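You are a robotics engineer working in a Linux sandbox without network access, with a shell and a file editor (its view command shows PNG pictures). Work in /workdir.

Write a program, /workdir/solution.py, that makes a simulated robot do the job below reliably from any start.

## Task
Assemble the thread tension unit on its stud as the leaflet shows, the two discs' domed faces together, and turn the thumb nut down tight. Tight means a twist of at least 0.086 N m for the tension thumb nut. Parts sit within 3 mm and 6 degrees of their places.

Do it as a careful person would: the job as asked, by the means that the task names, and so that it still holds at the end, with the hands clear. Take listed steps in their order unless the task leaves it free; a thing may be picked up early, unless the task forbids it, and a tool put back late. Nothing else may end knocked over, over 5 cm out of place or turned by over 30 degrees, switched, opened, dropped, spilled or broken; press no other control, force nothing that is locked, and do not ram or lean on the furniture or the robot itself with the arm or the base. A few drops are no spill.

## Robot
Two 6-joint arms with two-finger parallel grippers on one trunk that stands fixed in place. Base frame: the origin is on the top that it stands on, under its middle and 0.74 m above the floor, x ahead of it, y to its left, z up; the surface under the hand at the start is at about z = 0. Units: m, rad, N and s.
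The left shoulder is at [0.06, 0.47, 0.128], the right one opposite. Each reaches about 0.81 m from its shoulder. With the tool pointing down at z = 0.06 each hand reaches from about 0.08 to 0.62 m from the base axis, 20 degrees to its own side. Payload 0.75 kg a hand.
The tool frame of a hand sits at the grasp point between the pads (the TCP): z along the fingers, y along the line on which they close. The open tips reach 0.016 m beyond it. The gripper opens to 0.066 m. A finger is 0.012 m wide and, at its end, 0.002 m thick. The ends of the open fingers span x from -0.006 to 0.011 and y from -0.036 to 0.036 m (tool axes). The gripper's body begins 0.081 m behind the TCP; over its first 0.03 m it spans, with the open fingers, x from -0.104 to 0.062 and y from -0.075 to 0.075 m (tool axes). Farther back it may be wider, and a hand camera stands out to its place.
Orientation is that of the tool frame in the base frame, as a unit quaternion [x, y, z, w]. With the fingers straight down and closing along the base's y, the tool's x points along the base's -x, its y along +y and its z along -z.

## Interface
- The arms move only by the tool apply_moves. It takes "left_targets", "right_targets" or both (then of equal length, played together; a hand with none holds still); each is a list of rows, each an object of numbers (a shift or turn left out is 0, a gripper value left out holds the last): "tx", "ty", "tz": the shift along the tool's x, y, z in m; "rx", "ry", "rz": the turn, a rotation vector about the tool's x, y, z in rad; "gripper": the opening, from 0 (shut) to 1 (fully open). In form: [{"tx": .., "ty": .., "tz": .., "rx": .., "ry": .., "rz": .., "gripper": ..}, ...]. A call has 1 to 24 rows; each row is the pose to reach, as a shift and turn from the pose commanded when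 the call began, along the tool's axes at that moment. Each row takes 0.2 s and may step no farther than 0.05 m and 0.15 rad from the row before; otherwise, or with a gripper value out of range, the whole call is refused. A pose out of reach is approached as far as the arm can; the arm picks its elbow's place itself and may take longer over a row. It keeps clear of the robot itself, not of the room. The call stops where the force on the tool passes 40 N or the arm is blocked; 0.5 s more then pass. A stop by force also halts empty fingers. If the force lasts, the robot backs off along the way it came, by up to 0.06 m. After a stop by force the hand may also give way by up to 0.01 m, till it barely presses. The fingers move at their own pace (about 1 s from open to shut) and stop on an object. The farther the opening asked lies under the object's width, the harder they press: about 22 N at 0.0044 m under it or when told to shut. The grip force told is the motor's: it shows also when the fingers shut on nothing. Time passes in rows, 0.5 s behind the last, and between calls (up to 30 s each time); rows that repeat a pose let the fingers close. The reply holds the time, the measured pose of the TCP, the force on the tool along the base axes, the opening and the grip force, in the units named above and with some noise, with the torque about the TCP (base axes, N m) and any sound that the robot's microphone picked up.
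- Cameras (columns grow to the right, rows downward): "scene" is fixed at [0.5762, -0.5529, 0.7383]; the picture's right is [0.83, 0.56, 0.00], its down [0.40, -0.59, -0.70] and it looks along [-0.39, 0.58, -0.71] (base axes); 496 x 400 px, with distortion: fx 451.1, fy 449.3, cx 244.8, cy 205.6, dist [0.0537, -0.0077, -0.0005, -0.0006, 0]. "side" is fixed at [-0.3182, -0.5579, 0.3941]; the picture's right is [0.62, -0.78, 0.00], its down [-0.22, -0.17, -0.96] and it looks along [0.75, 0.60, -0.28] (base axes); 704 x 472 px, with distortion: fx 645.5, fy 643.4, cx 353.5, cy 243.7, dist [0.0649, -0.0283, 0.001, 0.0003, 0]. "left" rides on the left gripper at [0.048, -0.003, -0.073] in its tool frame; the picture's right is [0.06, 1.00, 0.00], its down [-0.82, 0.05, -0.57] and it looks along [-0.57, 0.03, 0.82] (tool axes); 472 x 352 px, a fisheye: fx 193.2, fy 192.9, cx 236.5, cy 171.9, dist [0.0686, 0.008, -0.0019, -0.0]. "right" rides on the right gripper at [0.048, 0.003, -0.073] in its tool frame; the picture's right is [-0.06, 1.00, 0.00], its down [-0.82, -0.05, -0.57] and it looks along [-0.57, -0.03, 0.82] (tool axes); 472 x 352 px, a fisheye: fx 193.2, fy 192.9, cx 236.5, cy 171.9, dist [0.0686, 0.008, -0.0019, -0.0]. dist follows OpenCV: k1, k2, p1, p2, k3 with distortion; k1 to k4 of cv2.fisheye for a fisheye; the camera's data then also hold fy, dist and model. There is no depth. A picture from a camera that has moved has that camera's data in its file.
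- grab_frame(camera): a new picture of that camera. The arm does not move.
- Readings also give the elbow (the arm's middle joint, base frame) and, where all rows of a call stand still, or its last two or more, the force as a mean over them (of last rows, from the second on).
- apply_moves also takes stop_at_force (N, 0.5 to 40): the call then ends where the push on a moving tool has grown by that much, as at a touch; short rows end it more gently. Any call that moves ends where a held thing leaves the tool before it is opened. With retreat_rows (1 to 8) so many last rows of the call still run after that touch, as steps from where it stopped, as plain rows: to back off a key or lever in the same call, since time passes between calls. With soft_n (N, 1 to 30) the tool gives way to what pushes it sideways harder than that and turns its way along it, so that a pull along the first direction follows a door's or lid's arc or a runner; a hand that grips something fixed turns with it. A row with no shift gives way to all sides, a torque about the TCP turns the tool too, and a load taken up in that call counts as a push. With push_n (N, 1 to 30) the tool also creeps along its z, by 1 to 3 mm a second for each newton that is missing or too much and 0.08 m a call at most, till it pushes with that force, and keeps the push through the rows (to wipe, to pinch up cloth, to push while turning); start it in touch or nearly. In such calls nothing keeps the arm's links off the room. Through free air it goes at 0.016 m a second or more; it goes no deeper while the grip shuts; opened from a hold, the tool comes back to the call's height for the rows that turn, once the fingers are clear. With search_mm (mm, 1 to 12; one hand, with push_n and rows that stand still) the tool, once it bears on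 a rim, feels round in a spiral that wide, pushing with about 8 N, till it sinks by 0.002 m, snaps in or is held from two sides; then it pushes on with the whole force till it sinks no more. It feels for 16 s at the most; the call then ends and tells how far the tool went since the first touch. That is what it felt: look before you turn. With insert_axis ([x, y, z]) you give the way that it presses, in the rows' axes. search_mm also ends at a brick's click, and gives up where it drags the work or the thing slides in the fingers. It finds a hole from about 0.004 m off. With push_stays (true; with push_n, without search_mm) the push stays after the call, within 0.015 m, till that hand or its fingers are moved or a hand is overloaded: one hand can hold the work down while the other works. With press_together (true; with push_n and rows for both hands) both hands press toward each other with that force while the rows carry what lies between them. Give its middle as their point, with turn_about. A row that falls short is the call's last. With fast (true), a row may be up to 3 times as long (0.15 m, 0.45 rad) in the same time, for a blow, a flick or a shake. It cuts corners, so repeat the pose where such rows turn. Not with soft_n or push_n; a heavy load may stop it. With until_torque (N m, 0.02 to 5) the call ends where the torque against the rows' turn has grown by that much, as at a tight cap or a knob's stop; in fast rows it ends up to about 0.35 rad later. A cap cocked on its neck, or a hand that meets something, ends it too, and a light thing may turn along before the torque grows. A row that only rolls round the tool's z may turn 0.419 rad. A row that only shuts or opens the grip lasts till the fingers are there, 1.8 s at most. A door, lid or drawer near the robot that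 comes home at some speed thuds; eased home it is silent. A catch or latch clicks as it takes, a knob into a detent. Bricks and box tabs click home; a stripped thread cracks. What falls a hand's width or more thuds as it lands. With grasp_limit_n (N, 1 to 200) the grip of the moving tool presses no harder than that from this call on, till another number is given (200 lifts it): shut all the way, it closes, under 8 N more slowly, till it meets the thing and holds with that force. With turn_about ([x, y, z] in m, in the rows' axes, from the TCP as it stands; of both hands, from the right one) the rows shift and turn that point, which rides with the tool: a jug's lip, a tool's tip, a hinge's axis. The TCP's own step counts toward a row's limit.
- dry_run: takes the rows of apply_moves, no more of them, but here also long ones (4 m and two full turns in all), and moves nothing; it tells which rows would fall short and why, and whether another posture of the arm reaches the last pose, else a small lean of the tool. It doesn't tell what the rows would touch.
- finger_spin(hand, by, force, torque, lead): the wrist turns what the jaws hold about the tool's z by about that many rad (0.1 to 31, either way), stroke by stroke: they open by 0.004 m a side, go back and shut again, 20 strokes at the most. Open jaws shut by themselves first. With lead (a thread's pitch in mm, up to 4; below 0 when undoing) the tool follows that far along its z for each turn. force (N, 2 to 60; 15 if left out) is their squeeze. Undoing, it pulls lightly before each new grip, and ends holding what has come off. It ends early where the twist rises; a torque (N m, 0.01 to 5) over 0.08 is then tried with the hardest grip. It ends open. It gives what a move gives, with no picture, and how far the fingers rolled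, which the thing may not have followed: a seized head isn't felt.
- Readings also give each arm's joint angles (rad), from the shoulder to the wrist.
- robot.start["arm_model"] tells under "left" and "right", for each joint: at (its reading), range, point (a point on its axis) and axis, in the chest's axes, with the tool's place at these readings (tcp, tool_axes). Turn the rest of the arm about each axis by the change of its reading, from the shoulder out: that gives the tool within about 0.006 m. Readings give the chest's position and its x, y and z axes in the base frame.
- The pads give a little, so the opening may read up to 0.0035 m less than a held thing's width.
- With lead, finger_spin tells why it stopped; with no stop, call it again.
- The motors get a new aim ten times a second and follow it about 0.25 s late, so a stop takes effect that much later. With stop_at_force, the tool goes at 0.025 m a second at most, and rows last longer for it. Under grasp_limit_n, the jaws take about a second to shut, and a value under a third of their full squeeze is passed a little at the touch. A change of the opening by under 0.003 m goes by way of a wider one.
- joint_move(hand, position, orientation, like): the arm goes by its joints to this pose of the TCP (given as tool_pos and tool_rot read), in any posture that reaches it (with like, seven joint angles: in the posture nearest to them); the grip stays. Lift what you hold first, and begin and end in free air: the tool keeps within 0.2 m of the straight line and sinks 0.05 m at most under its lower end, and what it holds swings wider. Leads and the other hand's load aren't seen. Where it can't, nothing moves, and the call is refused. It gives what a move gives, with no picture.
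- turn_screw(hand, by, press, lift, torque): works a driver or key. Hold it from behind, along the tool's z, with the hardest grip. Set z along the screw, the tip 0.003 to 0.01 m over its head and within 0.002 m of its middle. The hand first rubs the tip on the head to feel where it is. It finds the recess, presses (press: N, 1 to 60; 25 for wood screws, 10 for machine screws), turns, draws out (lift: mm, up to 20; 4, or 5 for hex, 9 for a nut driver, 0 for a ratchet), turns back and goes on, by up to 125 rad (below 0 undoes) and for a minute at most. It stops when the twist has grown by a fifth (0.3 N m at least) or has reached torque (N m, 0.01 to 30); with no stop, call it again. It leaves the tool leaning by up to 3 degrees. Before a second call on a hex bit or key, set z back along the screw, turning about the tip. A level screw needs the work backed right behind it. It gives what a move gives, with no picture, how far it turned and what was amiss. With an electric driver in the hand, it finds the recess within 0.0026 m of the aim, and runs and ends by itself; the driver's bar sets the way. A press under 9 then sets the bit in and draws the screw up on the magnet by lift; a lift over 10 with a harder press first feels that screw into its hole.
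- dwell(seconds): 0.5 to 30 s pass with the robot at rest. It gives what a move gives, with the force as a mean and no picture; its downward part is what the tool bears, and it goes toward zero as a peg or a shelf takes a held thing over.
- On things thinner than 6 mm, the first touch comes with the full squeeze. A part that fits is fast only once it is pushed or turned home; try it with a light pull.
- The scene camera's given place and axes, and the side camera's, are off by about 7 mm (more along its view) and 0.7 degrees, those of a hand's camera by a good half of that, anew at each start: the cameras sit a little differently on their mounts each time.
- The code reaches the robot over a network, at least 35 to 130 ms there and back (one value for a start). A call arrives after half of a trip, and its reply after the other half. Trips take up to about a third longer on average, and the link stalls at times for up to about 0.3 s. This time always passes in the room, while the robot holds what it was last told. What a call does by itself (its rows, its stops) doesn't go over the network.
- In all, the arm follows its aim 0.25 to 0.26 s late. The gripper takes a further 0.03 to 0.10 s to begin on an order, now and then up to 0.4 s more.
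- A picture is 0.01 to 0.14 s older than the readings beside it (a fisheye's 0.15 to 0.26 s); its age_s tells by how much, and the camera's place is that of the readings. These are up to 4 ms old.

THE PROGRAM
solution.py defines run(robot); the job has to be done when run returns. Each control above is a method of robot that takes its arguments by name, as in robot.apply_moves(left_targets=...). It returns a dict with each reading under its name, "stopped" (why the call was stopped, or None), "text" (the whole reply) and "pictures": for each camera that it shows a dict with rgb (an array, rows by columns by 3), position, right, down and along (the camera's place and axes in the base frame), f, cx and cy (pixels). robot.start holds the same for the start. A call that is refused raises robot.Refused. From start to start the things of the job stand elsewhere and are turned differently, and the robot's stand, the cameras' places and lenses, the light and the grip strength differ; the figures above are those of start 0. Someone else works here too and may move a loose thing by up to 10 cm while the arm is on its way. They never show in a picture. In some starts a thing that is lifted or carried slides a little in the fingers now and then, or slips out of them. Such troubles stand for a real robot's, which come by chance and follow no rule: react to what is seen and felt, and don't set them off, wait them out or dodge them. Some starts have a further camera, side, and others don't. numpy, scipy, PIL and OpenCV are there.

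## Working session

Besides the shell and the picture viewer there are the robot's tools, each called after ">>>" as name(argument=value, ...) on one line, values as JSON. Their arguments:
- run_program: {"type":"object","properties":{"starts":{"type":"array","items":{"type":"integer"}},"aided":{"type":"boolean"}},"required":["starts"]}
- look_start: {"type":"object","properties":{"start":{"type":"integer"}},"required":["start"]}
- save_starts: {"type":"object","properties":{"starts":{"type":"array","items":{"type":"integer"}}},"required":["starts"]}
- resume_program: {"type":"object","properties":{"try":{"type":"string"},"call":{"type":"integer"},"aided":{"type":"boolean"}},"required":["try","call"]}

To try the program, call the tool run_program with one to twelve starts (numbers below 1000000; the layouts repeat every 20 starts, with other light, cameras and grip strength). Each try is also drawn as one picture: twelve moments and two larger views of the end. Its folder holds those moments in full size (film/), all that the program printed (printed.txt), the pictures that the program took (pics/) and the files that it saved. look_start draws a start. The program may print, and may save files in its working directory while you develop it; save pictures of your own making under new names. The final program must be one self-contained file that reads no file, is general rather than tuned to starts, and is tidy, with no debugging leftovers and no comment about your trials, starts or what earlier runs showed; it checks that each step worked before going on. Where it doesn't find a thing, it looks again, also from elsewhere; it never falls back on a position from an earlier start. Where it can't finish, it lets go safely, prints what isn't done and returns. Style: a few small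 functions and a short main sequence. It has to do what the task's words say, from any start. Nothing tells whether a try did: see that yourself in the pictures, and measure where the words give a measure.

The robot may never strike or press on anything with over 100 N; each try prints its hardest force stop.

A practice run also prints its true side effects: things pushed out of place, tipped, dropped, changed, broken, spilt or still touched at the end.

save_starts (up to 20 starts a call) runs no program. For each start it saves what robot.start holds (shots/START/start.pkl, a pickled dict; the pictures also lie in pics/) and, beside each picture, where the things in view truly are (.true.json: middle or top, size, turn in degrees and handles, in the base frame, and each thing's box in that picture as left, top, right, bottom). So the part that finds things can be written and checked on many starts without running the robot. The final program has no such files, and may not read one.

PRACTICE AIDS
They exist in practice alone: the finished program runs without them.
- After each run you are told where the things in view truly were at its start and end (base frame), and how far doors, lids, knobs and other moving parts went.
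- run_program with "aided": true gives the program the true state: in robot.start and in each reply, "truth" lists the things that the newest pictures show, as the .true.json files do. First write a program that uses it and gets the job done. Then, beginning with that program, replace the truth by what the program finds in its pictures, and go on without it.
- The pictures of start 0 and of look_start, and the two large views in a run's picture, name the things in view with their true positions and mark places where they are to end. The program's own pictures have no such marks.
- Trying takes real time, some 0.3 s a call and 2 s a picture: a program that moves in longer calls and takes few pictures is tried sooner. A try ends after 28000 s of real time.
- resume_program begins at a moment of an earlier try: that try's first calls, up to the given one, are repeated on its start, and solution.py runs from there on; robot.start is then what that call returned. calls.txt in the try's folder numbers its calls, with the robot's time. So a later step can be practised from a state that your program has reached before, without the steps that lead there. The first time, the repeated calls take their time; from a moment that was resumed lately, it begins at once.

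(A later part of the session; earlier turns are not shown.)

```bash
cd /workdir; cat src/f_*.py src/g_*.py
```

```text
# ---------------------------------------------------------------- what is known

ARM_DOUBT = np.r_[np.radians([1.5] * 6), 2.5, 2.5, 4.5, np.radians([0.3] * 3)]
PLAY = np.radians([0.04, 0.04, 0.05, 0.12, 0.12, 0.12])     # of the joints: errors that change with the posture


def sigmas(across, up, tip, turn):
    return np.r_[across, across, up, np.radians([tip, tip, turn])]


class Thing:
    """A thing of some kind, whose pose counts from its holder: an arm, the block or the base."""

    def __init__(self, kind):
        self.kind, self.rest, self.holder, self.error = kind, None, None, np.zeros(6)

    @property
    def pose(self):
        T = nudged(self.rest, self.error)
        return self.holder.pose @ T if self.holder else T

    @property
    def known(self):
        return self.rest is not None and getattr(self.holder, "known", True)

    @property
    def middle(self):
        return apply(self.pose, self.kind.middle)

    def forget(self):
        self.rest = self.holder = None


class Map:
    """A Kalman filter over the errors of both arms and the poses of all things."""

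    def __init__(self, arms, things):
        self.arms, self.things, self.slots, size = arms, things, {}, 0
        for member in arms + things:
            self.slots[member] = np.arange(size, size + len(member.error))
            size += len(member.error)
        self.cov = np.zeros((size, size))
        self.posture = {arm: arm.reading for arm in arms}
        self.slack = 0.0        # mm and degrees by which a single picture is mistrusted
        for arm in arms:
            self.cov[self.slots[arm], self.slots[arm]] = np.r_[ARM_DOUBT, PLAY] ** 2

    def put(self, thing, T, doubt, holder=None):
        """Forget what was known of the thing; it is at T in the base frame now."""
        slots = self.slots[thing]
        thing.rest, thing.holder, thing.error = inv(holder.pose) @ T if holder else T, holder, np.zeros(6)
        self.cov[slots], self.cov[:, slots] = 0, 0
        self.cov[slots, slots] = doubt ** 2

    def loosen(self, thing, doubt):
        self.cov[self.slots[thing], self.slots[thing]] += doubt ** 2

    def sway(self, thing, T):
        """The thing may have moved about as far as to T, or the opposite way."""
        way = offset(thing.pose, T)
        self.cov[np.ix_(self.slots[thing], self.slots[thing])] += np.outer(way, way)

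    def follow(self, picture):
        """The farther an arm has moved since its last picture, the less is known of the play in its joints."""
        arm = picture.arm
        kept, slots = np.exp(-0.15 - norm(picture.reading - self.posture[arm]) / 0.3), self.slots[arm][12:]
        self.posture[arm] = picture.reading
        arm.error[12:] *= kept
        self.cov[slots] *= kept
        self.cov[:, slots] *= kept
        self.cov[slots, slots] += (1 - kept ** 2) * PLAY ** 2

    def slopes(self, function, *members):
        """How the pose that function gives changes with the errors of the members."""
        T, slopes = function(), np.zeros((6, len(self.cov)))
        for member in set(members) - {None}:
            for i, slot in enumerate(self.slots[member]):
                member.error[i] += 1e-5
                slopes[:, slot] = offset(T, function()) / 1e-5
                member.error[i] -= 1e-5
        return slopes

    def correct(self, slopes, pull, weight):
        gain = self.cov @ slopes.T
        for member, slots in self.slots.items():
            member.error += gain[slots] @ pull
        self.cov -= gain @ weight @ gain.T
        self.cov = (self.cov + self.cov.T) / 2

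    def impose(self, thing, T, doubt):
        """Take as a measurement that the thing is at T."""
        slopes = self.slopes(lambda: thing.pose, thing, thing.holder)
        weight = np.linalg.inv(slopes @ self.cov @ slopes.T + np.diag(doubt ** 2))
        self.correct(slopes, weight @ offset(thing.pose, T), weight)

    def screens(self, arm):
        """What may hide a thing from the arm's camera: shapes with their poses in its axes."""
        view = inv(arm.camera)
        hands = [(part(round(other.width)), view @ other.pose) for other in self.arms for part in (fingers, palm)
                 if other is arm or norm(other.pose[:3, 3] - arm.pose[:3, 3]) < 150]
        return hands + [(thing.kind.shape, view @ thing.pose) for thing in self.things
                        if thing.known and (thing.holder or thing.kind is BLOCK)]

    def match(self, picture, shape, place, *members):
        """Fit shape, expected at place(), to the picture, and learn from it if it fits."""
        def view():
            return inv(picture.camera) @ place()
        guess, slopes = view(), self.slopes(view, picture.arm, *members)
        depth = np.r_[inv(guess)[:3, 3], 0, 0, 0]
        flaw = 0.15 / np.abs(shape.corners[:, :2]).max()        # of the shape, as a share of its size
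        noise = np.diag(np.repeat([0.1, flaw], 3) ** 2 + (self.slack * sigmas(1, 1, 1, 1)) ** 2) + np.outer(depth, depth) * flaw ** 2
        doubt = slopes @ self.cov @ slopes.T + noise
        fit = picture.fit(shape, guess, doubt)
        pull = np.linalg.solve(doubt, offset(guess, fit.pose))
        if fit.share < 0.42 or pull @ offset(guess, fit.pose) > 30:
            return None
        self.correct(slopes, pull, np.linalg.solve(np.eye(6) + fit.information @ doubt, fit.information))
        return fit

    def see(self, picture, thing):
        return self.match(picture, thing.kind.shape, lambda: thing.pose, thing, thing.holder)


# ---------------------------------------------------------------- searching

FELT, PEG = 12.0, 9.0       # heights of the board and of a peg's shoulder on it
CELL = 2.0
GRID = np.stack(np.meshgrid(np.arange(40, 510, CELL), np.arange(-410, 410, CELL), [0], indexing="ij"), -1)[:, :, 0]
AXES = [rot(Z * 2.4 * i) @ rot(X * np.arccos(1 - (i + 0.5) / 50)) @ Z for i in range(100)]      # evenly spread directions
Spot = collections.namedtuple("Spot", "place looks")


def opened(image, size):
    """The image without what is narrower than size cells."""
    return cv2.morphologyEx(image.astype(np.float32), cv2.MORPH_OPEN, cv2.getStructuringElement(cv2.MORPH_ELLIPSE, (size, size)))


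class TopView:
    """Pictures laid together on a level plane, each counting most where it looks straight down."""

    def __init__(self, pictures, height):
        self.points, layers = GRID + Z * height, []
        for picture in pictures:
            camera = picture.camera
            pixels = picture.project(apply(inv(camera), self.points)).astype(np.float32)
            shown = picture.shows(pixels) * (1 - cv2.remap(picture.covered(), pixels, None, cv2.INTER_LINEAR))
            tints = picture.tints(picture.colours(pixels))
            around = (cv2.medianBlur(np.clip(128 + 100 * tints, 0, 255).astype(np.uint8), 33) - 128.0) / 100
            odd = np.clip(norm((tints - around) / [0.8, 0.22, 0.22]), 0, 1) * ~felt_like(tints)
            layers.append(np.dstack([tints, odd, odd * 0 + 1]) * (shown * unit(camera[:3, 3] - self.points)[..., 2] ** 10)[..., None])
        total = sum(layers)
        self.seen = total[..., 4] > 0.01
        self.tints, self.odd = total[..., :3] / (total[..., 4:] + 1e-9), self.seen * total[..., 3] / (total[..., 4] + 1e-9)

    def board(self):
        """The felt board, as a solid."""
        felt = opened(self.seen & felt_like(self.tints), 9) > 0
        if not felt.any():
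            raise Trouble("the board is not in sight")
        middle, size, turn = cv2.minAreaRect(self.points[felt][:, :2].astype(np.float32))
        return Solid([(x, y, z) for x, y in cv2.boxPoints((middle, np.add(size, 10), turn)) for z in (-99, 99)], 500)

    def slabs(self):
        """The middles of the grey patches that are large enough for the block, the likeliest first."""
        grey = self.seen & (np.abs(self.tints[..., 1]) < 0.14) & (self.tints[..., 2] > -0.17)
        count, labels = cv2.connectedComponents(opened(cv2.medianBlur(grey.astype(np.uint8), 5), 19).astype(np.uint8))
        patches = [self.points[labels == label] for label in range(1, count)]
        patches.sort(key=lambda patch: abs(np.log(len(patch) * CELL ** 2 / 8500)) + norm(patch.mean(0) - GRID.mean((0, 1))) / 200)
        return [patch.mean(0) for patch in patches]

    def spots(self):
        """The small things that stand out from their surroundings."""
        odd = cv2.GaussianBlur(opened(self.odd, 5), (0, 0), 3)
        peaks = (odd > 0.33) & (odd == cv2.dilate(odd, np.ones((13, 13))))
        peaks[:8] = peaks[-6:] = peaks[:, :8] = peaks[:, -8:] = False
        looks = np.dstack([cv2.GaussianBlur(self.tints, (0, 0), 1.5), odd])
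        return list(map(Spot, self.points[peaks], looks[peaks]))


def strangeness(kind, spot):
    return norm((spot.looks - kind.looks) / [0.3, 0.09, 0.11, 0.14])


def resting(shape, T, levels):
    """T raised or lowered until the shape stands on the nearest of the levels."""
    bottom = apply(T, shape.corners)[:, 2].min() - shape.corners[:, 2].min()
    return raised(T, min(np.subtract(levels, bottom), key=abs))


def settled(shape, T, levels):
    """As resting, and laid flat if it is nearly so."""
    return resting(shape, aimed(T, Z * np.sign(T[2, 2])) if abs(T[2, 2]) > 0.995 else T, levels)


def ranked(fits):
    return sorted(fits, key=lambda fit: fit.score)


def likeliest(pictures, shape, guesses, reach, few):
    """The few of the guessed poses whose edges match the pictures most, when shifted by up to reach mm."""
    def merit(picture, T):
        points, tangents = picture.edges(shape, T)
        if len(points) < 12:
            return 0
        pixels, normals = picture.trace(T, points, tangents)
        some, pixel_reach = slice(None, None, 1 + len(points) // 120), int(reach * picture.focal[0] / norm(T[:3, 3])) + 1
        return (picture.slide(pixels[some], normals[some], pixel_reach).max() - 0.08) * picture.lengths(T, pixels).sum()
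    return sorted(guesses, key=lambda T: sum(merit(picture, inv(picture.camera) @ T) for picture in pictures))[-few:]


def fit_all(pictures, shape, T, doubt):
    """Fit shape to one picture after the other, twice round. The pose is in the base frame."""
    cov, fits = np.diag(doubt ** 2), []
    for picture in pictures * 2:
        cov = cov + np.diag(sigmas(1, 1, 0.3, 0.3) ** 2)
        fits.append(picture.fit(shape, inv(picture.camera) @ T, cov))
        if fits[-1].share > 0.4:
            T, cov = picture.camera @ fits[-1].pose, np.linalg.inv(np.linalg.inv(cov) + fits[-1].information)
    fits = fits[len(pictures):]
    return Fit(T, None, np.mean([fit.share for fit in fits]), np.mean([fit.score for fit in fits]))


def explain(pictures, kind, place, levels, flat):
    """How a part of this kind, lying flat or aslant near place, fits the pictures best; upright has the benefit."""
    def merit(fit):
        afloat = abs(resting(kind.shape, fit.pose, levels)[2, 3] - fit.pose[2, 3])
        return fit.score * (1 + 0.1 * (abs(fit.pose[2, 2]) > 0.997) + 0.04 * fit.pose[2, 2]) - max(afloat - 2.5, 0)

    body, tip = Shape(*kind.shape.solids[:1]) if kind.keyed else kind.shape, 1 if flat else 9
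    guesses = [resting(body, aimed(pose(place), axis) @ pose(-Z * body.corners[:, 2].mean()), [level])
               for axis, level in (itertools.product((Z, -Z), levels) if flat else itertools.product(AXES, [np.mean(levels[:2])]))]
    fits = [fit_all(pictures, body, T, sigmas(5, 1.5 if flat else 5, tip, 1)) for T in likeliest(pictures, body, guesses, 10, 6)]
    if kind.keyed:
        turns = [fit.pose @ spin(Z, turn) for fit in sorted(fits, key=merit)[-4:] for turn in range(0, 360, 9)]
        fits = [fit_all(pictures, kind.shape, T, sigmas(1.5, 1.5, tip / 2, 4)) for T in likeliest(pictures, kind.shape, turns, 1.5, 4)]
    return max(fits, key=merit)._replace(score=max(map(merit, fits)))
```

```bash
cd /workdir; cat src/h_*.py
```

```text
# ---------------------------------------------------------------- moving about and looking

TRAVEL = 170.0              # a height of the tool at which the fingers and their load pass over the stud
SPOT = Shape(turned((13, 0), (13, 28)))
TRUNK = Shape(turned((45, 0), (45, 400)))
PEDESTAL = Shape(turned((80, 0), (80, 150)))
SURVEY = ((390, 200, 0), (270, 200, 0), (140, 200, 0), (190, 90, -90), (190, 330, -90), (380, 330, -90), (380, 90, -90))


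class Bench:
    """Both arms, and what they find out about the things before them."""

    def __init__(self, robot):
        self.robot, self.arms = robot, [Arm(robot, name) for name in ("left", "right")]
        self.block, self.parts = Thing(BLOCK), [Thing(kind) for kind in PARTS]
        self.map = Map(self.arms, [self.block] + self.parts)
        self.board, self.spots, self.unexamined = None, [], []
        for arm in self.arms:
            picture = Picture(robot.start["pictures"][arm.name], arm)
            picture.screens = [(palm(round(arm.width)), inv(arm.camera) @ arm.pose)]
            self.map.match(picture, fingers(round(arm.width, 1)), lambda: arm.pose)

    def other(self, arm):
        return self.arms[arm is self.arms[0]]

    def nearest(self, point):
        return min(self.arms, key=lambda arm: norm(arm.shoulder - point))

    def on_stud(self, height, turn=0.0):
        return self.block.pose @ pose(Z * height) @ spin(Z, turn)

    def rise(self, arm):
        """A hand at the stud leaves along it."""
        tips = apply(inv(self.block.pose) @ arm.pose, PAD) if self.block.known else None
        if tips is not None and norm(tips[:2]) < 45 and tips[2] < STUD_TOP + 15:
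            arm.go(arm.aloft(pose(self.block.pose[:3, 2] * (STUD_TOP + 20 - tips[2])) @ arm.pose, 0), step=12)

    def park(self, arm):
        home = arm.facing((250, 430 * arm.side, 230))
        if norm(arm.pose[:3, 3] - home[:3, 3]) > 40:
            self.rise(arm)
            arm.travel(home, TRAVEL)

    def travel(self, arm, goal, grip=None):
        """One arm at a time works over the board."""
        self.park(self.other(arm))
        self.rise(arm)
        arm.travel(goal, TRAVEL, None if any(part.holder is arm for part in self.parts) else grip)

    def ground(self, points):
        """The height of the surface under each of the points; what stands outside the surveyed area is taken to be tall."""
        felt = self.board.gap(np.c_[points[:, :2], np.ones(len(points))]) < 0 if self.board else True
        return np.where((points[:, 0] > GRID[-1, -1, 0]) | (np.abs(points[:, 1]) > GRID[-1, -1, 1]), 90, FELT * felt)

    def levels(self, place):
        """The heights at which a part may stand near place: on the bench, on the felt or on a peg."""
        gap = self.board.gap(place)
        return [0.0] * int(gap > -20) + [FELT, FELT + PEG] * int(gap < 20)

    def headroom(self, T, width):
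        points = apply(T, hand(width).points)
        return (points[:, 2] - self.ground(points)).min()

    def clearance(self, shape, T, but=None):
        """About how far shape at T is from the robot, from all things but one, and from the spots where something was seen."""
        things = [thing for thing in self.map.things if thing.known and thing.holder not in self.arms and thing is not but]
        others = [(thing.kind.shape, thing.pose) for thing in things] + [(TRUNK, pose())]
        others += [(PEDESTAL, pose(arm.shoulder * [1, 1, 0])) for arm in self.arms]
        others += [(SPOT, pose(spot.place * [1, 1, 0])) for spot in self.unexplained(self.spots)]
        return min([shape.gap(other, inv(T) @ place) for other, place in others
                    if norm(place[:2, 3] - T[:2, 3]) < 110 + 2 * other.corners[:, 1].max()], default=99)

    def unexplained(self, spots):
        middles = [part.middle for part in self.parts if part.known and not part.holder]
        return [spot for spot in spots if all(norm((spot.place - middle)[:2]) > 22 for middle in middles)]

    def free(self, arm, T, width, margin):
        return arm.reaches(T) and self.headroom(T, width) > margin and self.clearance(hand(width), T) > margin

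    def look(self, arm):
        picture = Picture(self.robot.grab_frame(camera=arm.name)["pictures"][arm.name], arm)
        picture.screens = self.map.screens(arm)
        self.study(picture)
        picture.screens = self.map.screens(arm)
        return picture

    def study(self, picture):
        """Learn from the loose things near the camera that the picture shows where they are expected."""
        self.map.follow(picture)
        for thing in self.map.things:
            if thing.known and not thing.holder:
                self.map.loosen(thing, sigmas(0.05, 0, 0, 0.05))
                if norm(thing.middle - picture.camera[:3, 3]) < (400 if thing is self.block else 200):
                    picture.seen[thing] = self.map.see(picture, thing)

    def look_at(self, arm, point, distance, turn=0, lean=0):
        """Look from about that distance, turn and lean, as far as the reach and the things around allow."""
        for back, more, out in itertools.product((0, 30, 60, 110, 170), (0, 45, -45, 90, -90), (0, 15, 30, 45)):
            T = arm.facing(point, 0, -out) @ spin(Z, turn + more) @ spin(Y, lean) @ pose((-20, 0, 73 - distance - back))
            if self.free(arm, T, OPEN, 12):
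                self.travel(arm, T, OPEN)
                return self.look(arm)
        raise Trouble("there is no place to look from")

    def survey(self):
        """Look over the whole bench for the block and for the spots where parts may lie."""
        pictures = []
        for arm, (x, y, turn) in itertools.product(self.arms, SURVEY):
            self.travel(arm, pose((x, y * arm.side, 190)) @ spin(Z, turn * arm.side) @ spin(Y, 180), OPEN)
            pictures.append(self.look(arm))
        if not any(picture.seen.get(self.block) for picture in pictures):
            self.board = self.board or TopView(pictures, FELT).board()
            self.find_block(TopView(pictures, FELT + 27).slabs())
            self.calibrate(pictures)
            for picture in pictures:
                picture.screens.append((BLOCK.shape, inv(picture.camera) @ self.block.pose))
        view = TopView(pictures, FELT + 3)
        self.board = view.board()
        self.spots = [spot for spot in view.spots() if norm((spot.place - self.nearest(spot.place).shoulder)[:2]) > 125]
        for part in self.parts:
            if part.known and not part.holder and all(norm((spot.place - part.middle)[:2]) > 22 for spot in self.spots):
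                part.forget()
        self.unexamined = self.unexplained(self.spots)

    def find_block(self, places):
        """Its outline is the same both ways round, so a picture also has to tell on which side the pin is."""
        self.block.forget()
        for place, turn in itertools.product(places[:3], (0, 90, -90)):
            pictures = [self.look_at(self.nearest(place), place, 220, turn, -12)]
            guesses = [pose((*place[:2], FELT)) @ spin(Y, tip) @ spin(Z, turn) for turn in range(0, 180, 6) for tip in (0, -12)]
            fits = [fit_all(pictures, BLOCK.shape, T, sigmas(14, 8, 4, 3)) for T in likeliest(pictures, BLOCK.shape, guesses, 40, 5)]
            worse, better = ranked(fit_all(pictures, BLOCK.shape, ranked(fits)[-1].pose @ spin(Z, turn), sigmas(2, 4, 2, 1)) for turn in (0, 180))
            if better.share > 0.65 and better.score > worse.score + 25:
                return self.map.put(self.block, better.pose, sigmas(15, 15, 5, 5))
        raise Trouble("the block is not in sight")

    def calibrate(self, others):
        """Views of the block from several postures tell the errors of the arms' readings; they are trusted more each time round."""
        first, views = self.nearest(self.block.middle), ((230, 0, 0), (200, 75, -12), (200, -75, -12), (190, 0, -35), (180, 0, 12))
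        self.map.slack = 3
        pictures = [self.look_at(arm, self.block.middle - 20 * Z, *view) for arm in (first, self.other(first)) for view in views]
        for self.map.slack in (1, 0):
            for picture in pictures + others:
                self.study(picture)
            if tilt(self.block.pose) < 5.5:
                level = self.ground(self.block.middle[None])
                self.map.impose(self.block, settled(BLOCK.shape, self.block.pose, level), sigmas(999, 0.1, 0.1, 999))
            else:
                self.map.impose(self.block, resting(BLOCK.shape, self.block.pose, [0]), sigmas(999, 1, 99, 999))
        if any(sum(bool(picture.seen.get(self.block)) for picture in pictures if picture.arm is arm) < 3 for arm in self.arms):
            self.lose(self.block, "is not made out well enough")

    def examine(self, spot):
        """Look at a spot from three sides, and note the part that lies there."""
        arm, levels, found = self.nearest(spot.place), self.levels(spot.place), []
        pictures = [self.look_at(arm, spot.place, 125, *view) for view in ((0, -15), (100, -25), (-100, -25))]
        loose = sorted((part for part in self.parts if not part.holder), key=lambda part: strangeness(part.kind, spot))
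        for flat, parts in ((True, loose[:5]), (False, [part for part in loose[:3] if strangeness(part.kind, spot) < 4])):
            found += [(explain(pictures, part.kind, spot.place, levels, flat), part) for part in parts]
            fit, part = max(found, key=lambda pair: pair[0].score * np.exp(-(strangeness(pair[1].kind, spot) / 5.5) ** 2 - 0.2 * pair[1].known))
            if fit.share > 0.62:
                break
        flat = abs(fit.pose[2, 2]) > 0.995
        if fit.share > (0.5 if flat else 0.56):
            T = pose(fit.pose[:3, 3], settled(part.kind.shape, fit.pose, levels)[:3, :3])
            self.map.put(part, T, sigmas(2, 1.5, 1 if flat else 4, 2))

    def find(self, part):
        """Examine the spots, those of the part's colour first, until it turns up."""
        if not self.unexamined:
            self.survey()
        self.unexamined.sort(key=lambda spot: strangeness(part.kind, spot))
        while self.unexamined and not part.known:
            self.examine(self.unexamined.pop(0))
        if not part.known:
            raise Trouble(f"the {part.kind.name} is not in sight")

    def lose(self, thing, how):
        """The thing has to be searched for anew."""
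        thing.forget()
        self.unexamined = []
        raise Trouble(f"the {thing.kind.name} {how}")
```

```bash
cd /workdir; cat src/i_*.py
```

```text
# ---------------------------------------------------------------- handling the parts

DEPTH = 4.5                 # how far behind the tips a thing is best held


def grasp(grip, turn, lean):
    """The tool in a thing's axes, as it holds it at grip."""
    return pose((grip[0], 0, grip[1])) @ spin(Z, turn) @ spin(Y, 180 + lean) @ pose(Z * DEPTH - PAD)


def upright(held):
    """Whether a part, held so in the tool's axes, has its top toward the hand."""
    return held[2, 2] < -0.65


def turns(kind, grip):
    """The ways round in which the fingers can take a part at grip."""
    return (0, 180) if grip[0] else (0, 180, 30, -30, 150, -150) if kind.keyed else range(0, 360, 15)


def hidden(kind, grip, turn):
    """0 to 1: how far the hole for the pin points away from the hand's camera."""
    return kind.keyed * abs(180 * (grip[0] < PIN) - abs(turn)) / 180


def opening(grip):
    return grip[2] + 11


def wide(part):
    """The opening at which the fingers pass all that is on the stud."""
    return max(42, 2 * round(part.kind.radius) + 10)


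class Hands(Bench):
    """Takes the parts up, and sees to it that they are held the right way."""

    def holding(self, arm, held, height, turn, most=16):
        """The tool as it holds a part on the stud's axis; both lean by up to most degrees if the reach demands it."""
        goal = self.on_stud(height, turn)
        return arm.leant(goal @ inv(held), goal[:3, 3], most)

    def plan_fit(self, arm, part, held, most=16):
        """For a part held so in the tool's axes: its turn on the stud, and the height at which to let it go."""
        kind, options = part.kind, []
        low = kind.seat + max(5 - apply(inv(held), fingers(OPEN).corners)[:, 2].min(), 2)
        for turn in () if not upright(held) else (0,) if kind.keyed else range(0, 360, 10):
            top, seat = (self.holding(arm, held, height, turn, most) for height in (STUD_TOP + 8, low))
            if arm.reaches(top) and arm.reaches(seat):
                cost = abs(arm.inverse(top)[5]) + 2 * abs(seat[:3, 1] @ self.block.pose[:3, 0]) + tilt(inv(self.block.pose) @ top @ held)
                options.append((cost, turn))
        for (_, turn), height in itertools.product(sorted(options)[:3], low + np.arange(0, 1 if kind.keyed else 40, 5)):
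            if self.clearance(hand(wide(part)), self.holding(arm, held, height, turn, most), part) > 2.5:
                return turn, height
        return None

    def can_fit(self, arm, part, held, grip):
        return self.plan_fit(arm, part, held, 10 * part.kind.keyed)

    def can_hand_over(self, arm, part, held, grip):
        return not upright(held) and self.plan_handover(arm, part, held, grip)

    def grasps(self, part, lying):
        """Each arm, grip and tool pose by which the part can be taken as it is lying, the easiest first."""
        options = []
        for grip in part.kind.grips:
            for turn, lean in itertools.product(turns(part.kind, grip), range(-180, 180, 10)):
                T = lying @ grasp(grip, turn, lean)
                short = max(min(0.7, 2 * grip[1] - 3.3) - self.headroom(T, opening(grip)), 0) / -T[2, 2] if T[2, 2] < -0.6 else 99
                cost = tilt(T @ spin(X, 180)) + 40 * part.kind.grips.index(grip) + 60 * hidden(part.kind, grip, turn)
                options += [(cost + 6 * abs(arm.inverse(T)[5]) + norm(T[:3, 3] - arm.shoulder) / 10, arm, grip, T @ pose(-Z * short))
                            for arm in self.arms if short < DEPTH + 0.5 and arm.reaches(T, 0.05) and arm.reaches(T @ pose(-30 * Z), 0.05)]
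        return [option[1:] for option in sorted(options, key=lambda option: option[0])]

    def plan_pick(self, part, lying, *tests):
        """The easiest of the grasps that is clear of other things and passes the first test that any of them passes."""
        grasps = self.grasps(part, lying)
        for test in tests:
            failed = set()
            for arm, grip, T in grasps:
                held = inv(T) @ lying
                alike = arm, grip, *held[:3, 0 if part.kind.keyed else 2].round(2), held[0, 2].round(2)
                if alike not in failed and all(self.clearance(hand(opening(grip)), T @ pose(-back * Z), part) > 2 for back in (0, 30)):
                    if test(arm, part, held, grip):
                        return arm, grip, inv(held)
                    failed.add(alike)
        return None

    def pick(self, part):
        """Take the part up: if possible so that the same hand can fit it, else so that it can be handed over or set down."""
        loose = not part.holder
        lying = settled(part.kind.shape, part.pose, self.levels(part.middle)) if loose else part.pose
        plan = self.plan_pick(part, lying, self.can_fit, self.can_hand_over, lambda arm, part, held, grip: upright(held))
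        if not plan:
            self.lose(part, "cannot be taken up as it lies")
        arm, grip, relative = plan
        self.travel(arm, part.pose @ relative @ pose(-30 * Z), opening(grip))
        self.close_on(arm, part, relative, grip)
        if loose:
            arm.go(arm.aloft(raised(arm.pose, 25), 0), step=6)

    def close_on(self, arm, part, relative, grip):
        """From nearby, put the fingers around the part, shut them and see that they hold it."""
        for back in (8, 0):
            self.map.loosen(part, sigmas(0.5, 0.3, 0.1, 1) * (3 if back else 1))
            if not self.find_again(arm, part) and back:
                if part.holder:
                    raise Trouble(f"the {arm.name} camera does not make out the {part.kind.name}")
                self.lose(part, "is not where it was")
            arm.arrive(part.pose @ relative @ pose(-back * Z), 2.0 if back else 0.8)
        self.find_again(arm, part)
        before = part.pose
        arm.grip(0, grasp_limit_n=200)
        if abs(arm.width - grip[2] + 1) > 4:
            arm.grip(opening(grip))
            arm.go(arm.aloft(arm.pose @ pose(-30 * Z), 0), step=10)
            raise Trouble(f"the fingers did not get hold of the {part.kind.name}")
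        part.grip = grip
        self.hold(arm, part, before)

    def find_again(self, arm, part):
        picture = self.look(arm)
        return self.map.see(picture, part) if part.holder else picture.seen.get(part)

    def hold(self, arm, part, T):
        """Note that the part is about at T, midway between the pads."""
        aside = apply(inv(arm.pose) @ T, (part.grip[0], 0, part.grip[1]))[1]
        self.map.put(part, pose(-aside * arm.pose[:3, 1]) @ T, sigmas(0.5, 0.5, 1.5, 2), arm)

    def swung(self, arm, part, degrees):
        """The held part's pose after a swing about the line between the pads."""
        pivot = pose(apply(part.pose, (part.grip[0], 0, part.grip[1])), arm.pose[:3, :3])
        return pivot @ spin(Y, degrees) @ inv(pivot) @ part.pose

    def check_grip(self, arm, part, touched=False):
        """Look how the part sits in the fingers: it may have slid, swung or rolled."""
        def fit(T, doubt):
            found = picture.fit(part.kind.shape, inv(picture.camera) @ T, np.diag(doubt ** 2))
            return found._replace(pose=picture.camera @ found.pose)

        picture = self.look(arm)
        if arm.width < 4:
            self.lose(part, "has slipped out of the fingers")
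        same = fit(part.pose, sigmas(0.6, 0.4, 2, 2))
        if touched or same.share < 0.6:
            rolls = (0, 8, -8, 16, -16, 24, -24) if part.kind.keyed and not part.grip[0] else (0,)
            guesses = [self.swung(arm, part, turn) @ spin(Z, roll) for turn in range(-72, 73, 6) for roll in rolls]
            fits = [fit(T, sigmas(0.8, 2.5, 3, 3)) for T in [part.pose] + likeliest([picture], part.kind.shape, guesses, 5, 6)]
            other = max(fits, key=lambda fit: fit.score - 7 * norm(offset(part.pose, fit.pose)[3:]))
            if other.score > same.score + 0.15 * abs(same.score) + 3 and other.share > 0.5:
                self.hold(arm, part, other.pose)
        self.map.loosen(part, sigmas(0.1, 0.15, 0.5, 1))
        self.map.sway(part, self.swung(arm, part, 3 if touched else 1))
        self.map.see(picture, part)
        return picture

    def meetings(self, giver):
        """Poses in which a hand can hold something out to the other."""
        poses = [aimed(pose((290, 0, 230)), axis) @ spin(Z, turn) for axis in AXES if axis[1] * giver.side < -0.2 for turn in range(0, 360, 30)]
        return [T for T in poses if giver.reaches(T, 0.2) and giver.reaches(T @ pose(-70 * Z))]

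    def plan_handover(self, giver, part, held, holds):
        """Where the giver holds the part out, and the grip and the grasp by which the other hand can take it and fit it."""
        taker, meetings, options = self.other(giver), self.meetings(giver), []
        for grip in part.kind.grips:
            for turn, lean in itertools.product(turns(part.kind, grip), (0, 15, -15, 30, -30)):
                T = held @ grasp(grip, turn, lean)
                gap = min(hand(holds[2]).gap(hand(width), T) for width in (grip[2], opening(grip))) if T[2, 2] < 0.5 else 0
                if gap > 2:
                    options.append((abs(lean) / 10 - min(gap, 6) - inv(T)[0, 2] + 3 * hidden(part.kind, grip, turn), grip, grasp(grip, turn, lean)))
        for _, grip, relative in sorted(options, key=lambda option: option[0])[:40]:
            if self.can_fit(taker, part, inv(relative), grip):
                def ease(T):
                    taking = T @ held @ relative
                    return min(giver.ease(T), taker.ease(taking), taker.ease(taking @ pose(-110 * Z)) + 0.1, -taking[1, 2] * taker.side)
                best = max(meetings, key=ease)
                if ease(best) > 0.2:
                    return best, grip, relative
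        return None

    def hand_over(self, giver, part, meeting, grip, relative):
        taker, holds = self.other(giver), part.grip
        self.travel(giver, meeting)
        self.check_grip(giver, part)
        taker.go(part.pose @ relative @ pose(-110 * Z), part.pose @ relative @ pose(-35 * Z), grip=opening(grip))
        try:
            self.close_on(taker, part, relative, grip)
            giver.grip(opening(holds))
        finally:
            leaving = giver if part.holder is taker else taker
            leaving.go(leaving.pose @ pose(-30 * Z), leaving.pose @ pose(-70 * Z), step=10)
            self.park(leaving)

    def put_down(self, arm, part, for_good=False):
        """Set the part on a free place of the felt: upright if that can be, and so that a hand can take and fit it from there."""
        held = inv(arm.pose) @ part.pose
        places = sorted(GRID[::12, ::12].reshape(-1, 3), key=lambda place: norm(place - [280, 0, 0]))
        places = (place for place in places if self.board.gap(place) < -20 and self.clearance(SPOT, pose(place + FELT * Z)) > 35)
        for place, turn in itertools.product(itertools.islice(places, 8), range(0, 360, 30)):
            T = pose(place) @ spin(Z, turn) @ (inv(held) if upright(held) else spin(Y, 180))
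            T = raised(T, 1 + FELT - min(apply(T @ held, part.kind.shape.corners)[:, 2].min(), apply(T, hand(OPEN).corners)[:, 2].min()))
            lying = resting(part.kind.shape, T @ held, [FELT])
            if self.free(arm, T, opening(part.grip), 0.5) and (for_good or not upright(held) or self.plan_pick(part, lying, self.can_fit)):
                self.travel(arm, arm.aloft(raised(T, 15), 0))
                arm.arrive(T, 1.5, step=3)
                arm.grip(opening(part.grip))
                self.map.put(part, lying, sigmas(2, 1, 1, 3))
                return arm.go(arm.aloft(T @ pose(-40 * Z), 0), step=10)
        raise Trouble(f"there is no place to set the {part.kind.name} down")
```

```bash
cd /workdir; cat src/j_*.py
```

```text
# ---------------------------------------------------------------- the job

DRAW = 44.0                 # mm by which the block may be drawn nearer
TIGHT = 0.16                # N m: the twist asked for, with the wrist's friction and a margin


class Job(Hands):
    """Builds the unit up on the stud."""

    drawn = False       # whether the block has been pulled nearer

    def height(self, part):
        return offset(self.block.pose, part.pose)[2]

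    def over(self, part, x):
        """How high the part's hole for the stud (x = 0) or the pin lies, if it is in line with it."""
        hole = apply(inv(self.block.pose) @ part.pose, (x, 0, part.kind.eye if x else 0))
        return hole[2] if norm(hole[:2] - (x, 0)) < 3.8 else np.inf

    def sink(self, arm, part, goal, depth):
        """Centre the part over goal by the wrist, lower it to depth under goal by the shoulder, and wiggle it if it stays up."""
        held, lift = inv(arm.pose) @ part.pose, np.eye(6)[1]
        for _ in range(6):
            step = (arm.steer(held, goal) - arm.joints) * (1 - lift)
            if norm(step * [0, 0, 0, 200, 200, 25]) < 0.3:
                break
            arm.play([arm.joints + step] * 2)
        drop = (arm.steer(held, goal @ pose(-depth * Z)) - arm.joints) * lift
        arm.play([arm.joints + drop * share for share in (0.2, 0.4, 0.6, 0.8, 1, 1)])
        for radius in (1.4, 2.0, 2.4):
            if offset(goal, part.pose)[2] < 1.5 - depth:
                break
            arm.wiggle(radius, 0.6)
        self.check_grip(arm, part, touched=True)

    def carry(self, arm, part, height, turn):
        return self.holding(arm, inv(arm.pose) @ part.pose, height, turn)

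    def plan_again(self, arm, part):
        plan = self.plan_fit(arm, part, inv(arm.pose) @ part.pose)
        if not plan:
            raise Trouble(f"the {part.kind.name} has swung too far in the fingers")
        return plan

    def thread(self, arm, part, x):
        """Get the part over the tip of the stud (x = 0) or of the pin, feeling around if it does not go at once."""
        top, hole = (PIN_TOP, part.kind.eye) if x else (STUD_TOP, 0)
        for shift in ((0, 0), (0, 0), (0.7, 0), (-0.7, 0), (0, 0.6), (0, -0.6), (1.3, 0), (-1.3, 0)):
            turn, _ = self.plan_again(arm, part)
            arm.arrive(self.carry(arm, part, top - hole + 6, turn), 1.5)
            self.map.loosen(self.block, sigmas(0.3, 0, 0, 0.2))
            self.check_grip(arm, part, touched=bool(x))
            if self.height(part) > top - hole + 1:
                self.sink(arm, part, pose(arm.pose[:3, :2] @ shift) @ self.on_stud(top - hole, turn), 4.5)
                if self.over(part, x) < top - 2.2 and tilt(inv(self.block.pose) @ part.pose) < 22:
                    return
            arm.go(arm.aloft(pose(self.block.pose[:3, 2] * 8) @ arm.pose, 0), step=4)
        raise Trouble(f"the {part.kind.name} does not go on")

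    def lower(self, arm, part, height):
        """Slide a part that jams easily down in steps, and level it whenever it has swung."""
        for _ in range(10):
            way = min(self.height(part) - height, 10)
            if way < 2:
                break
            if tilt(inv(self.block.pose) @ part.pose) > 13:
                self.plan_again(arm, part)
                arm.go(self.carry(arm, part, self.height(part) + 1, 0), step=3)
            self.sink(arm, part, self.on_stud(self.height(part) - way / 2), way / 2)

    def fit(self, arm, part, turn):
        """Put the part on the stud, and a keyed one on the pin too; the nut is left on the stud's tip."""
        if self.over(part, 0) > STUD_TOP - 2:
            self.travel(arm, arm.aloft(self.on_stud(STUD_TOP + 35, turn) @ inv(part.pose) @ arm.pose, 0))
            self.map.loosen(self.block, sigmas(0.5, 0, 0, 0.5))
            if not self.check_grip(arm, part).seen[self.block]:
                self.lose(self.block, "is not where it was")
            self.thread(arm, part, 0)
        if part.kind.keyed:
            self.lower(arm, part, PIN_TOP - part.kind.eye + 8)
            self.thread(arm, part, PIN)
        turn, release = self.plan_again(arm, part)
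        if part.kind.keyed:
            self.lower(arm, part, release)
        elif part.kind is not NUT:
            arm.go(self.carry(arm, part, release, turn), step=3)
        rest = part.pose if part.kind is NUT else self.on_stud(part.kind.seat, turn)
        arm.grip(wide(part))
        self.map.put(part, rest, sigmas(0.5, 1, 2, 2), self.block)
        self.map.loosen(self.block, sigmas(0.7, 0, 0, 0.7))
        self.rise(arm)

    def seated(self, arm, part):
        """Look from two sides whether the part has come down to its seat; if not, note where it hangs."""
        kind = part.kind
        pictures = [self.look_at(arm, part.middle, 115, turn, -25) for turn in (-50, 50)]
        heights = np.arange(kind.seat, PIN_TOP + 6 if kind.keyed else STUD_TOP + 2, 3)
        slants = list(itertools.product(range(-45, 46, 9), range(-24, 25, 12))) if kind.keyed else [(0, 0)]
        guesses = [self.on_stud(height, turn) @ spin(Y, tip) for height in heights for turn, tip in slants]
        seat = fit_all(pictures, kind.shape, part.pose, sigmas(0.3, 0.5, 1, 1))
        best = ranked(fit_all(pictures, kind.shape, T, sigmas(1, 1.5, 5, 4)) for T in likeliest(pictures, kind.shape, guesses, 1, 4))[-1]
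        astray = np.abs(offset(part.pose, best.pose) / [4, 4, 4, 0.2, 0.2, 0.17 if kind.keyed else 9]).max() > 1
        if astray and best.share > 0.5 and best.score > seat.score + 6:
            self.map.put(part, best.pose, sigmas(1, 1.5, 4, 3), self.block)
            raise Trouble(f"the {kind.name} has not come down to its seat")
        if max(seat.share, best.share) < 0.35:
            self.lose(part, "is not on the stud")
        return True

    def advance(self, part):
        """Take the next step with the part; true once it is in its place."""
        if not self.block.known:
            self.survey()
        elif not part.known:
            self.find(part)
        elif part.holder is self.block and part.kind is NUT:
            return self.tighten(part)
        elif part.holder not in self.arms:
            self.pick(part)
        else:
            arm = part.holder
            self.check_grip(arm, part)
            held = inv(arm.pose) @ part.pose
            if plan := self.plan_fit(arm, part, held):
                self.fit(arm, part, plan[0])
                return part.kind is not NUT and self.seated(arm, part)
            if plan := self.can_hand_over(arm, part, held, part.grip):
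                self.hand_over(arm, part, *plan)
            else:
                self.put_down(arm, part)
        return False

    def persist(self, step, *arguments):
        """Repeat step until it reports success; a few troubles on the way are borne."""
        troubles = 0
        for _ in range(40):
            try:
                if step(*arguments):
                    return
            except (Trouble, self.robot.Refused) as trouble:
                troubles += 1
                if troubles == 8:
                    raise
                print(f"Trying again: {trouble}.")
        raise Trouble("there is no headway")

    def prepare(self):
        """Find the block, and have it within reach; true once that is done."""
        if not self.block.known:
            self.survey()
        elif self.drawn or any(arm.reaches(self.at_stud(arm, STUD_TOP, 0)) for arm in self.arms):
            return True
        else:
            self.draw_near()
        return False

    def at_stud(self, arm, height, roll, off=2.0):
        """The tool along the stud with its tips at height and its last joint at roll; off is the stud's x in its axes."""
        T = self.on_stud(height) @ spin(Y, 180) @ pose(-PAD[2] * Z)
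        return T @ spin(Z, np.degrees(roll - arm.inverse(T)[5])) @ pose(-off * X)

    def draw_near(self):
        """Turning the nut takes a hand that stands upright over it; if none reaches, pull the block a little by its stud."""
        def ease(arm, shift):
            return arm.ease(pose(shift) @ self.at_stud(arm, STUD_TOP, 0))
        shifts = [rot(Z * np.radians(turn)) @ X * length for length in np.arange(20, DRAW + 1, 6) for turn in range(90, 271, 10)]
        options = [(min(ease(arm, shift), 0.06) * 400 + min(self.clearance(BLOCK.shape, pose(shift) @ self.block.pose, self.block), 8)
                    - norm(shift) / 20 + arm.side, arm, shift) for arm in self.arms for shift in shifts]
        _, arm, shift = max(options, key=lambda option: option[0])
        T = min((self.at_stud(arm, 42, roll, PAD[0]) for roll in np.arange(-2.6, 2.7, 0.1)), key=lambda T: abs(T[:3, 0] @ shift))
        self.travel(arm, arm.aloft(raised(T, STUD_TOP - 25), 0), 20)
        self.look(arm)
        arm.go(arm.leant(T, apply(T, PAD)), step=8)
        arm.grip(0, grasp_limit_n=15)
        start, self.drawn = arm.pose, True
        for pull in range(20, 80, 4):
            arm.go(pose(unit(shift) * pull) @ start, step=6)
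            if norm(arm.pose[:3, 3] - start[:3, 3]) > norm(shift) - 3:
                break
        arm.go(arm.pose)
        arm.grip(20)
        self.map.put(self.block, pose((arm.pose - start)[:3, 3] * [1, 1, 0]) @ self.block.pose, sigmas(3, 0.1, 0.1, 10))
        if not self.look_at(arm, self.block.middle - 20 * Z, 200).seen[self.block]:
            self.block.forget()

    def nut_height(self, arm, nut):
        self.map.loosen(self.block, sigmas(0.3, 0, 0, 0.3))
        self.map.loosen(nut, sigmas(0.1, 1.5, 0.1, 0))
        self.find_again(arm, nut)
        return self.height(nut)

    def stroke(self, arm, height):
        """Turn the nut by nearly a turn with a light grip; true if it met with resistance."""
        arm.arrive(self.at_stud(arm, height + 4, -2.7), 1.0)
        arm.grip(0, grasp_limit_n=6)
        stopped = arm.send([np.r_[0, 0, 0, 0, 0, 0.3 * row] for row in range(1, 19)], until_torque=0.05)["stopped"]
        if stopped:
            arm.take_aim()
        arm.grip(36)
        arm.send([np.r_[0, 0, 0, 0, 0, (-2.7 - arm.reading[5]) * row / 14] for row in range(1, 15)])
        return bool(stopped)

    def wrench(self, arm):
        """Turn the nut a little with the hardest grip; gives the twist that it stood."""
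        arm.arrive(self.at_stud(arm, NUT.seat + 4, -2.2, PAD[0]), 0.7)
        arm.grip(0, grasp_limit_n=200)
        twists = []
        for _ in range(3):
            arm.send([np.r_[0, 0, 0, 0, 0, turn] for turn in (0.05, 0.1, 0.1, 0.1, 0.1)])
            twists.append(-arm.twist)
        arm.grip(36)
        return np.mean(twists[1:])

    def tighten(self, nut):
        arm = max(self.arms, key=lambda arm: arm.ease(self.at_stud(arm, STUD_TOP, 0)))
        self.travel(arm, arm.aloft(self.at_stud(arm, STUD_TOP + 25, -2.7), 0), 36)
        height = self.nut_height(arm, nut)
        for _ in range(20):
            stopped, height = self.stroke(arm, height), self.nut_height(arm, nut)
            if stopped and height < NUT.seat + 2:
                break
        else:
            raise Trouble("the thumb nut does not run down")
        if not any(self.wrench(arm) > TIGHT for _ in range(8)):
            raise Trouble("the thumb nut does not come tight")
        return True

    def withdraw(self):
        """Set down what is still held, and take the hands away."""
        steps = [functools.partial(self.put_down, part.holder, part, True) for part in self.parts if part.holder in self.arms]
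        for step in steps + [functools.partial(self.park, arm) for arm in self.arms]:
            try:
                step()
            except (Trouble, self.robot.Refused) as trouble:
                print(f"While withdrawing: {trouble}.")


def run(robot):
    job = Job(robot)
    todo = list(job.parts)
    try:
        job.persist(job.prepare)
        while todo:
            job.persist(job.advance, todo[0])
            todo.pop(0)
        print("The tension unit is assembled and the thumb nut is tight.")
    except (Trouble, robot.Refused) as trouble:
        print(f"Giving up, as {trouble}. Not done: {', '.join(part.kind.name for part in todo)}.")
    job.withdraw()
```

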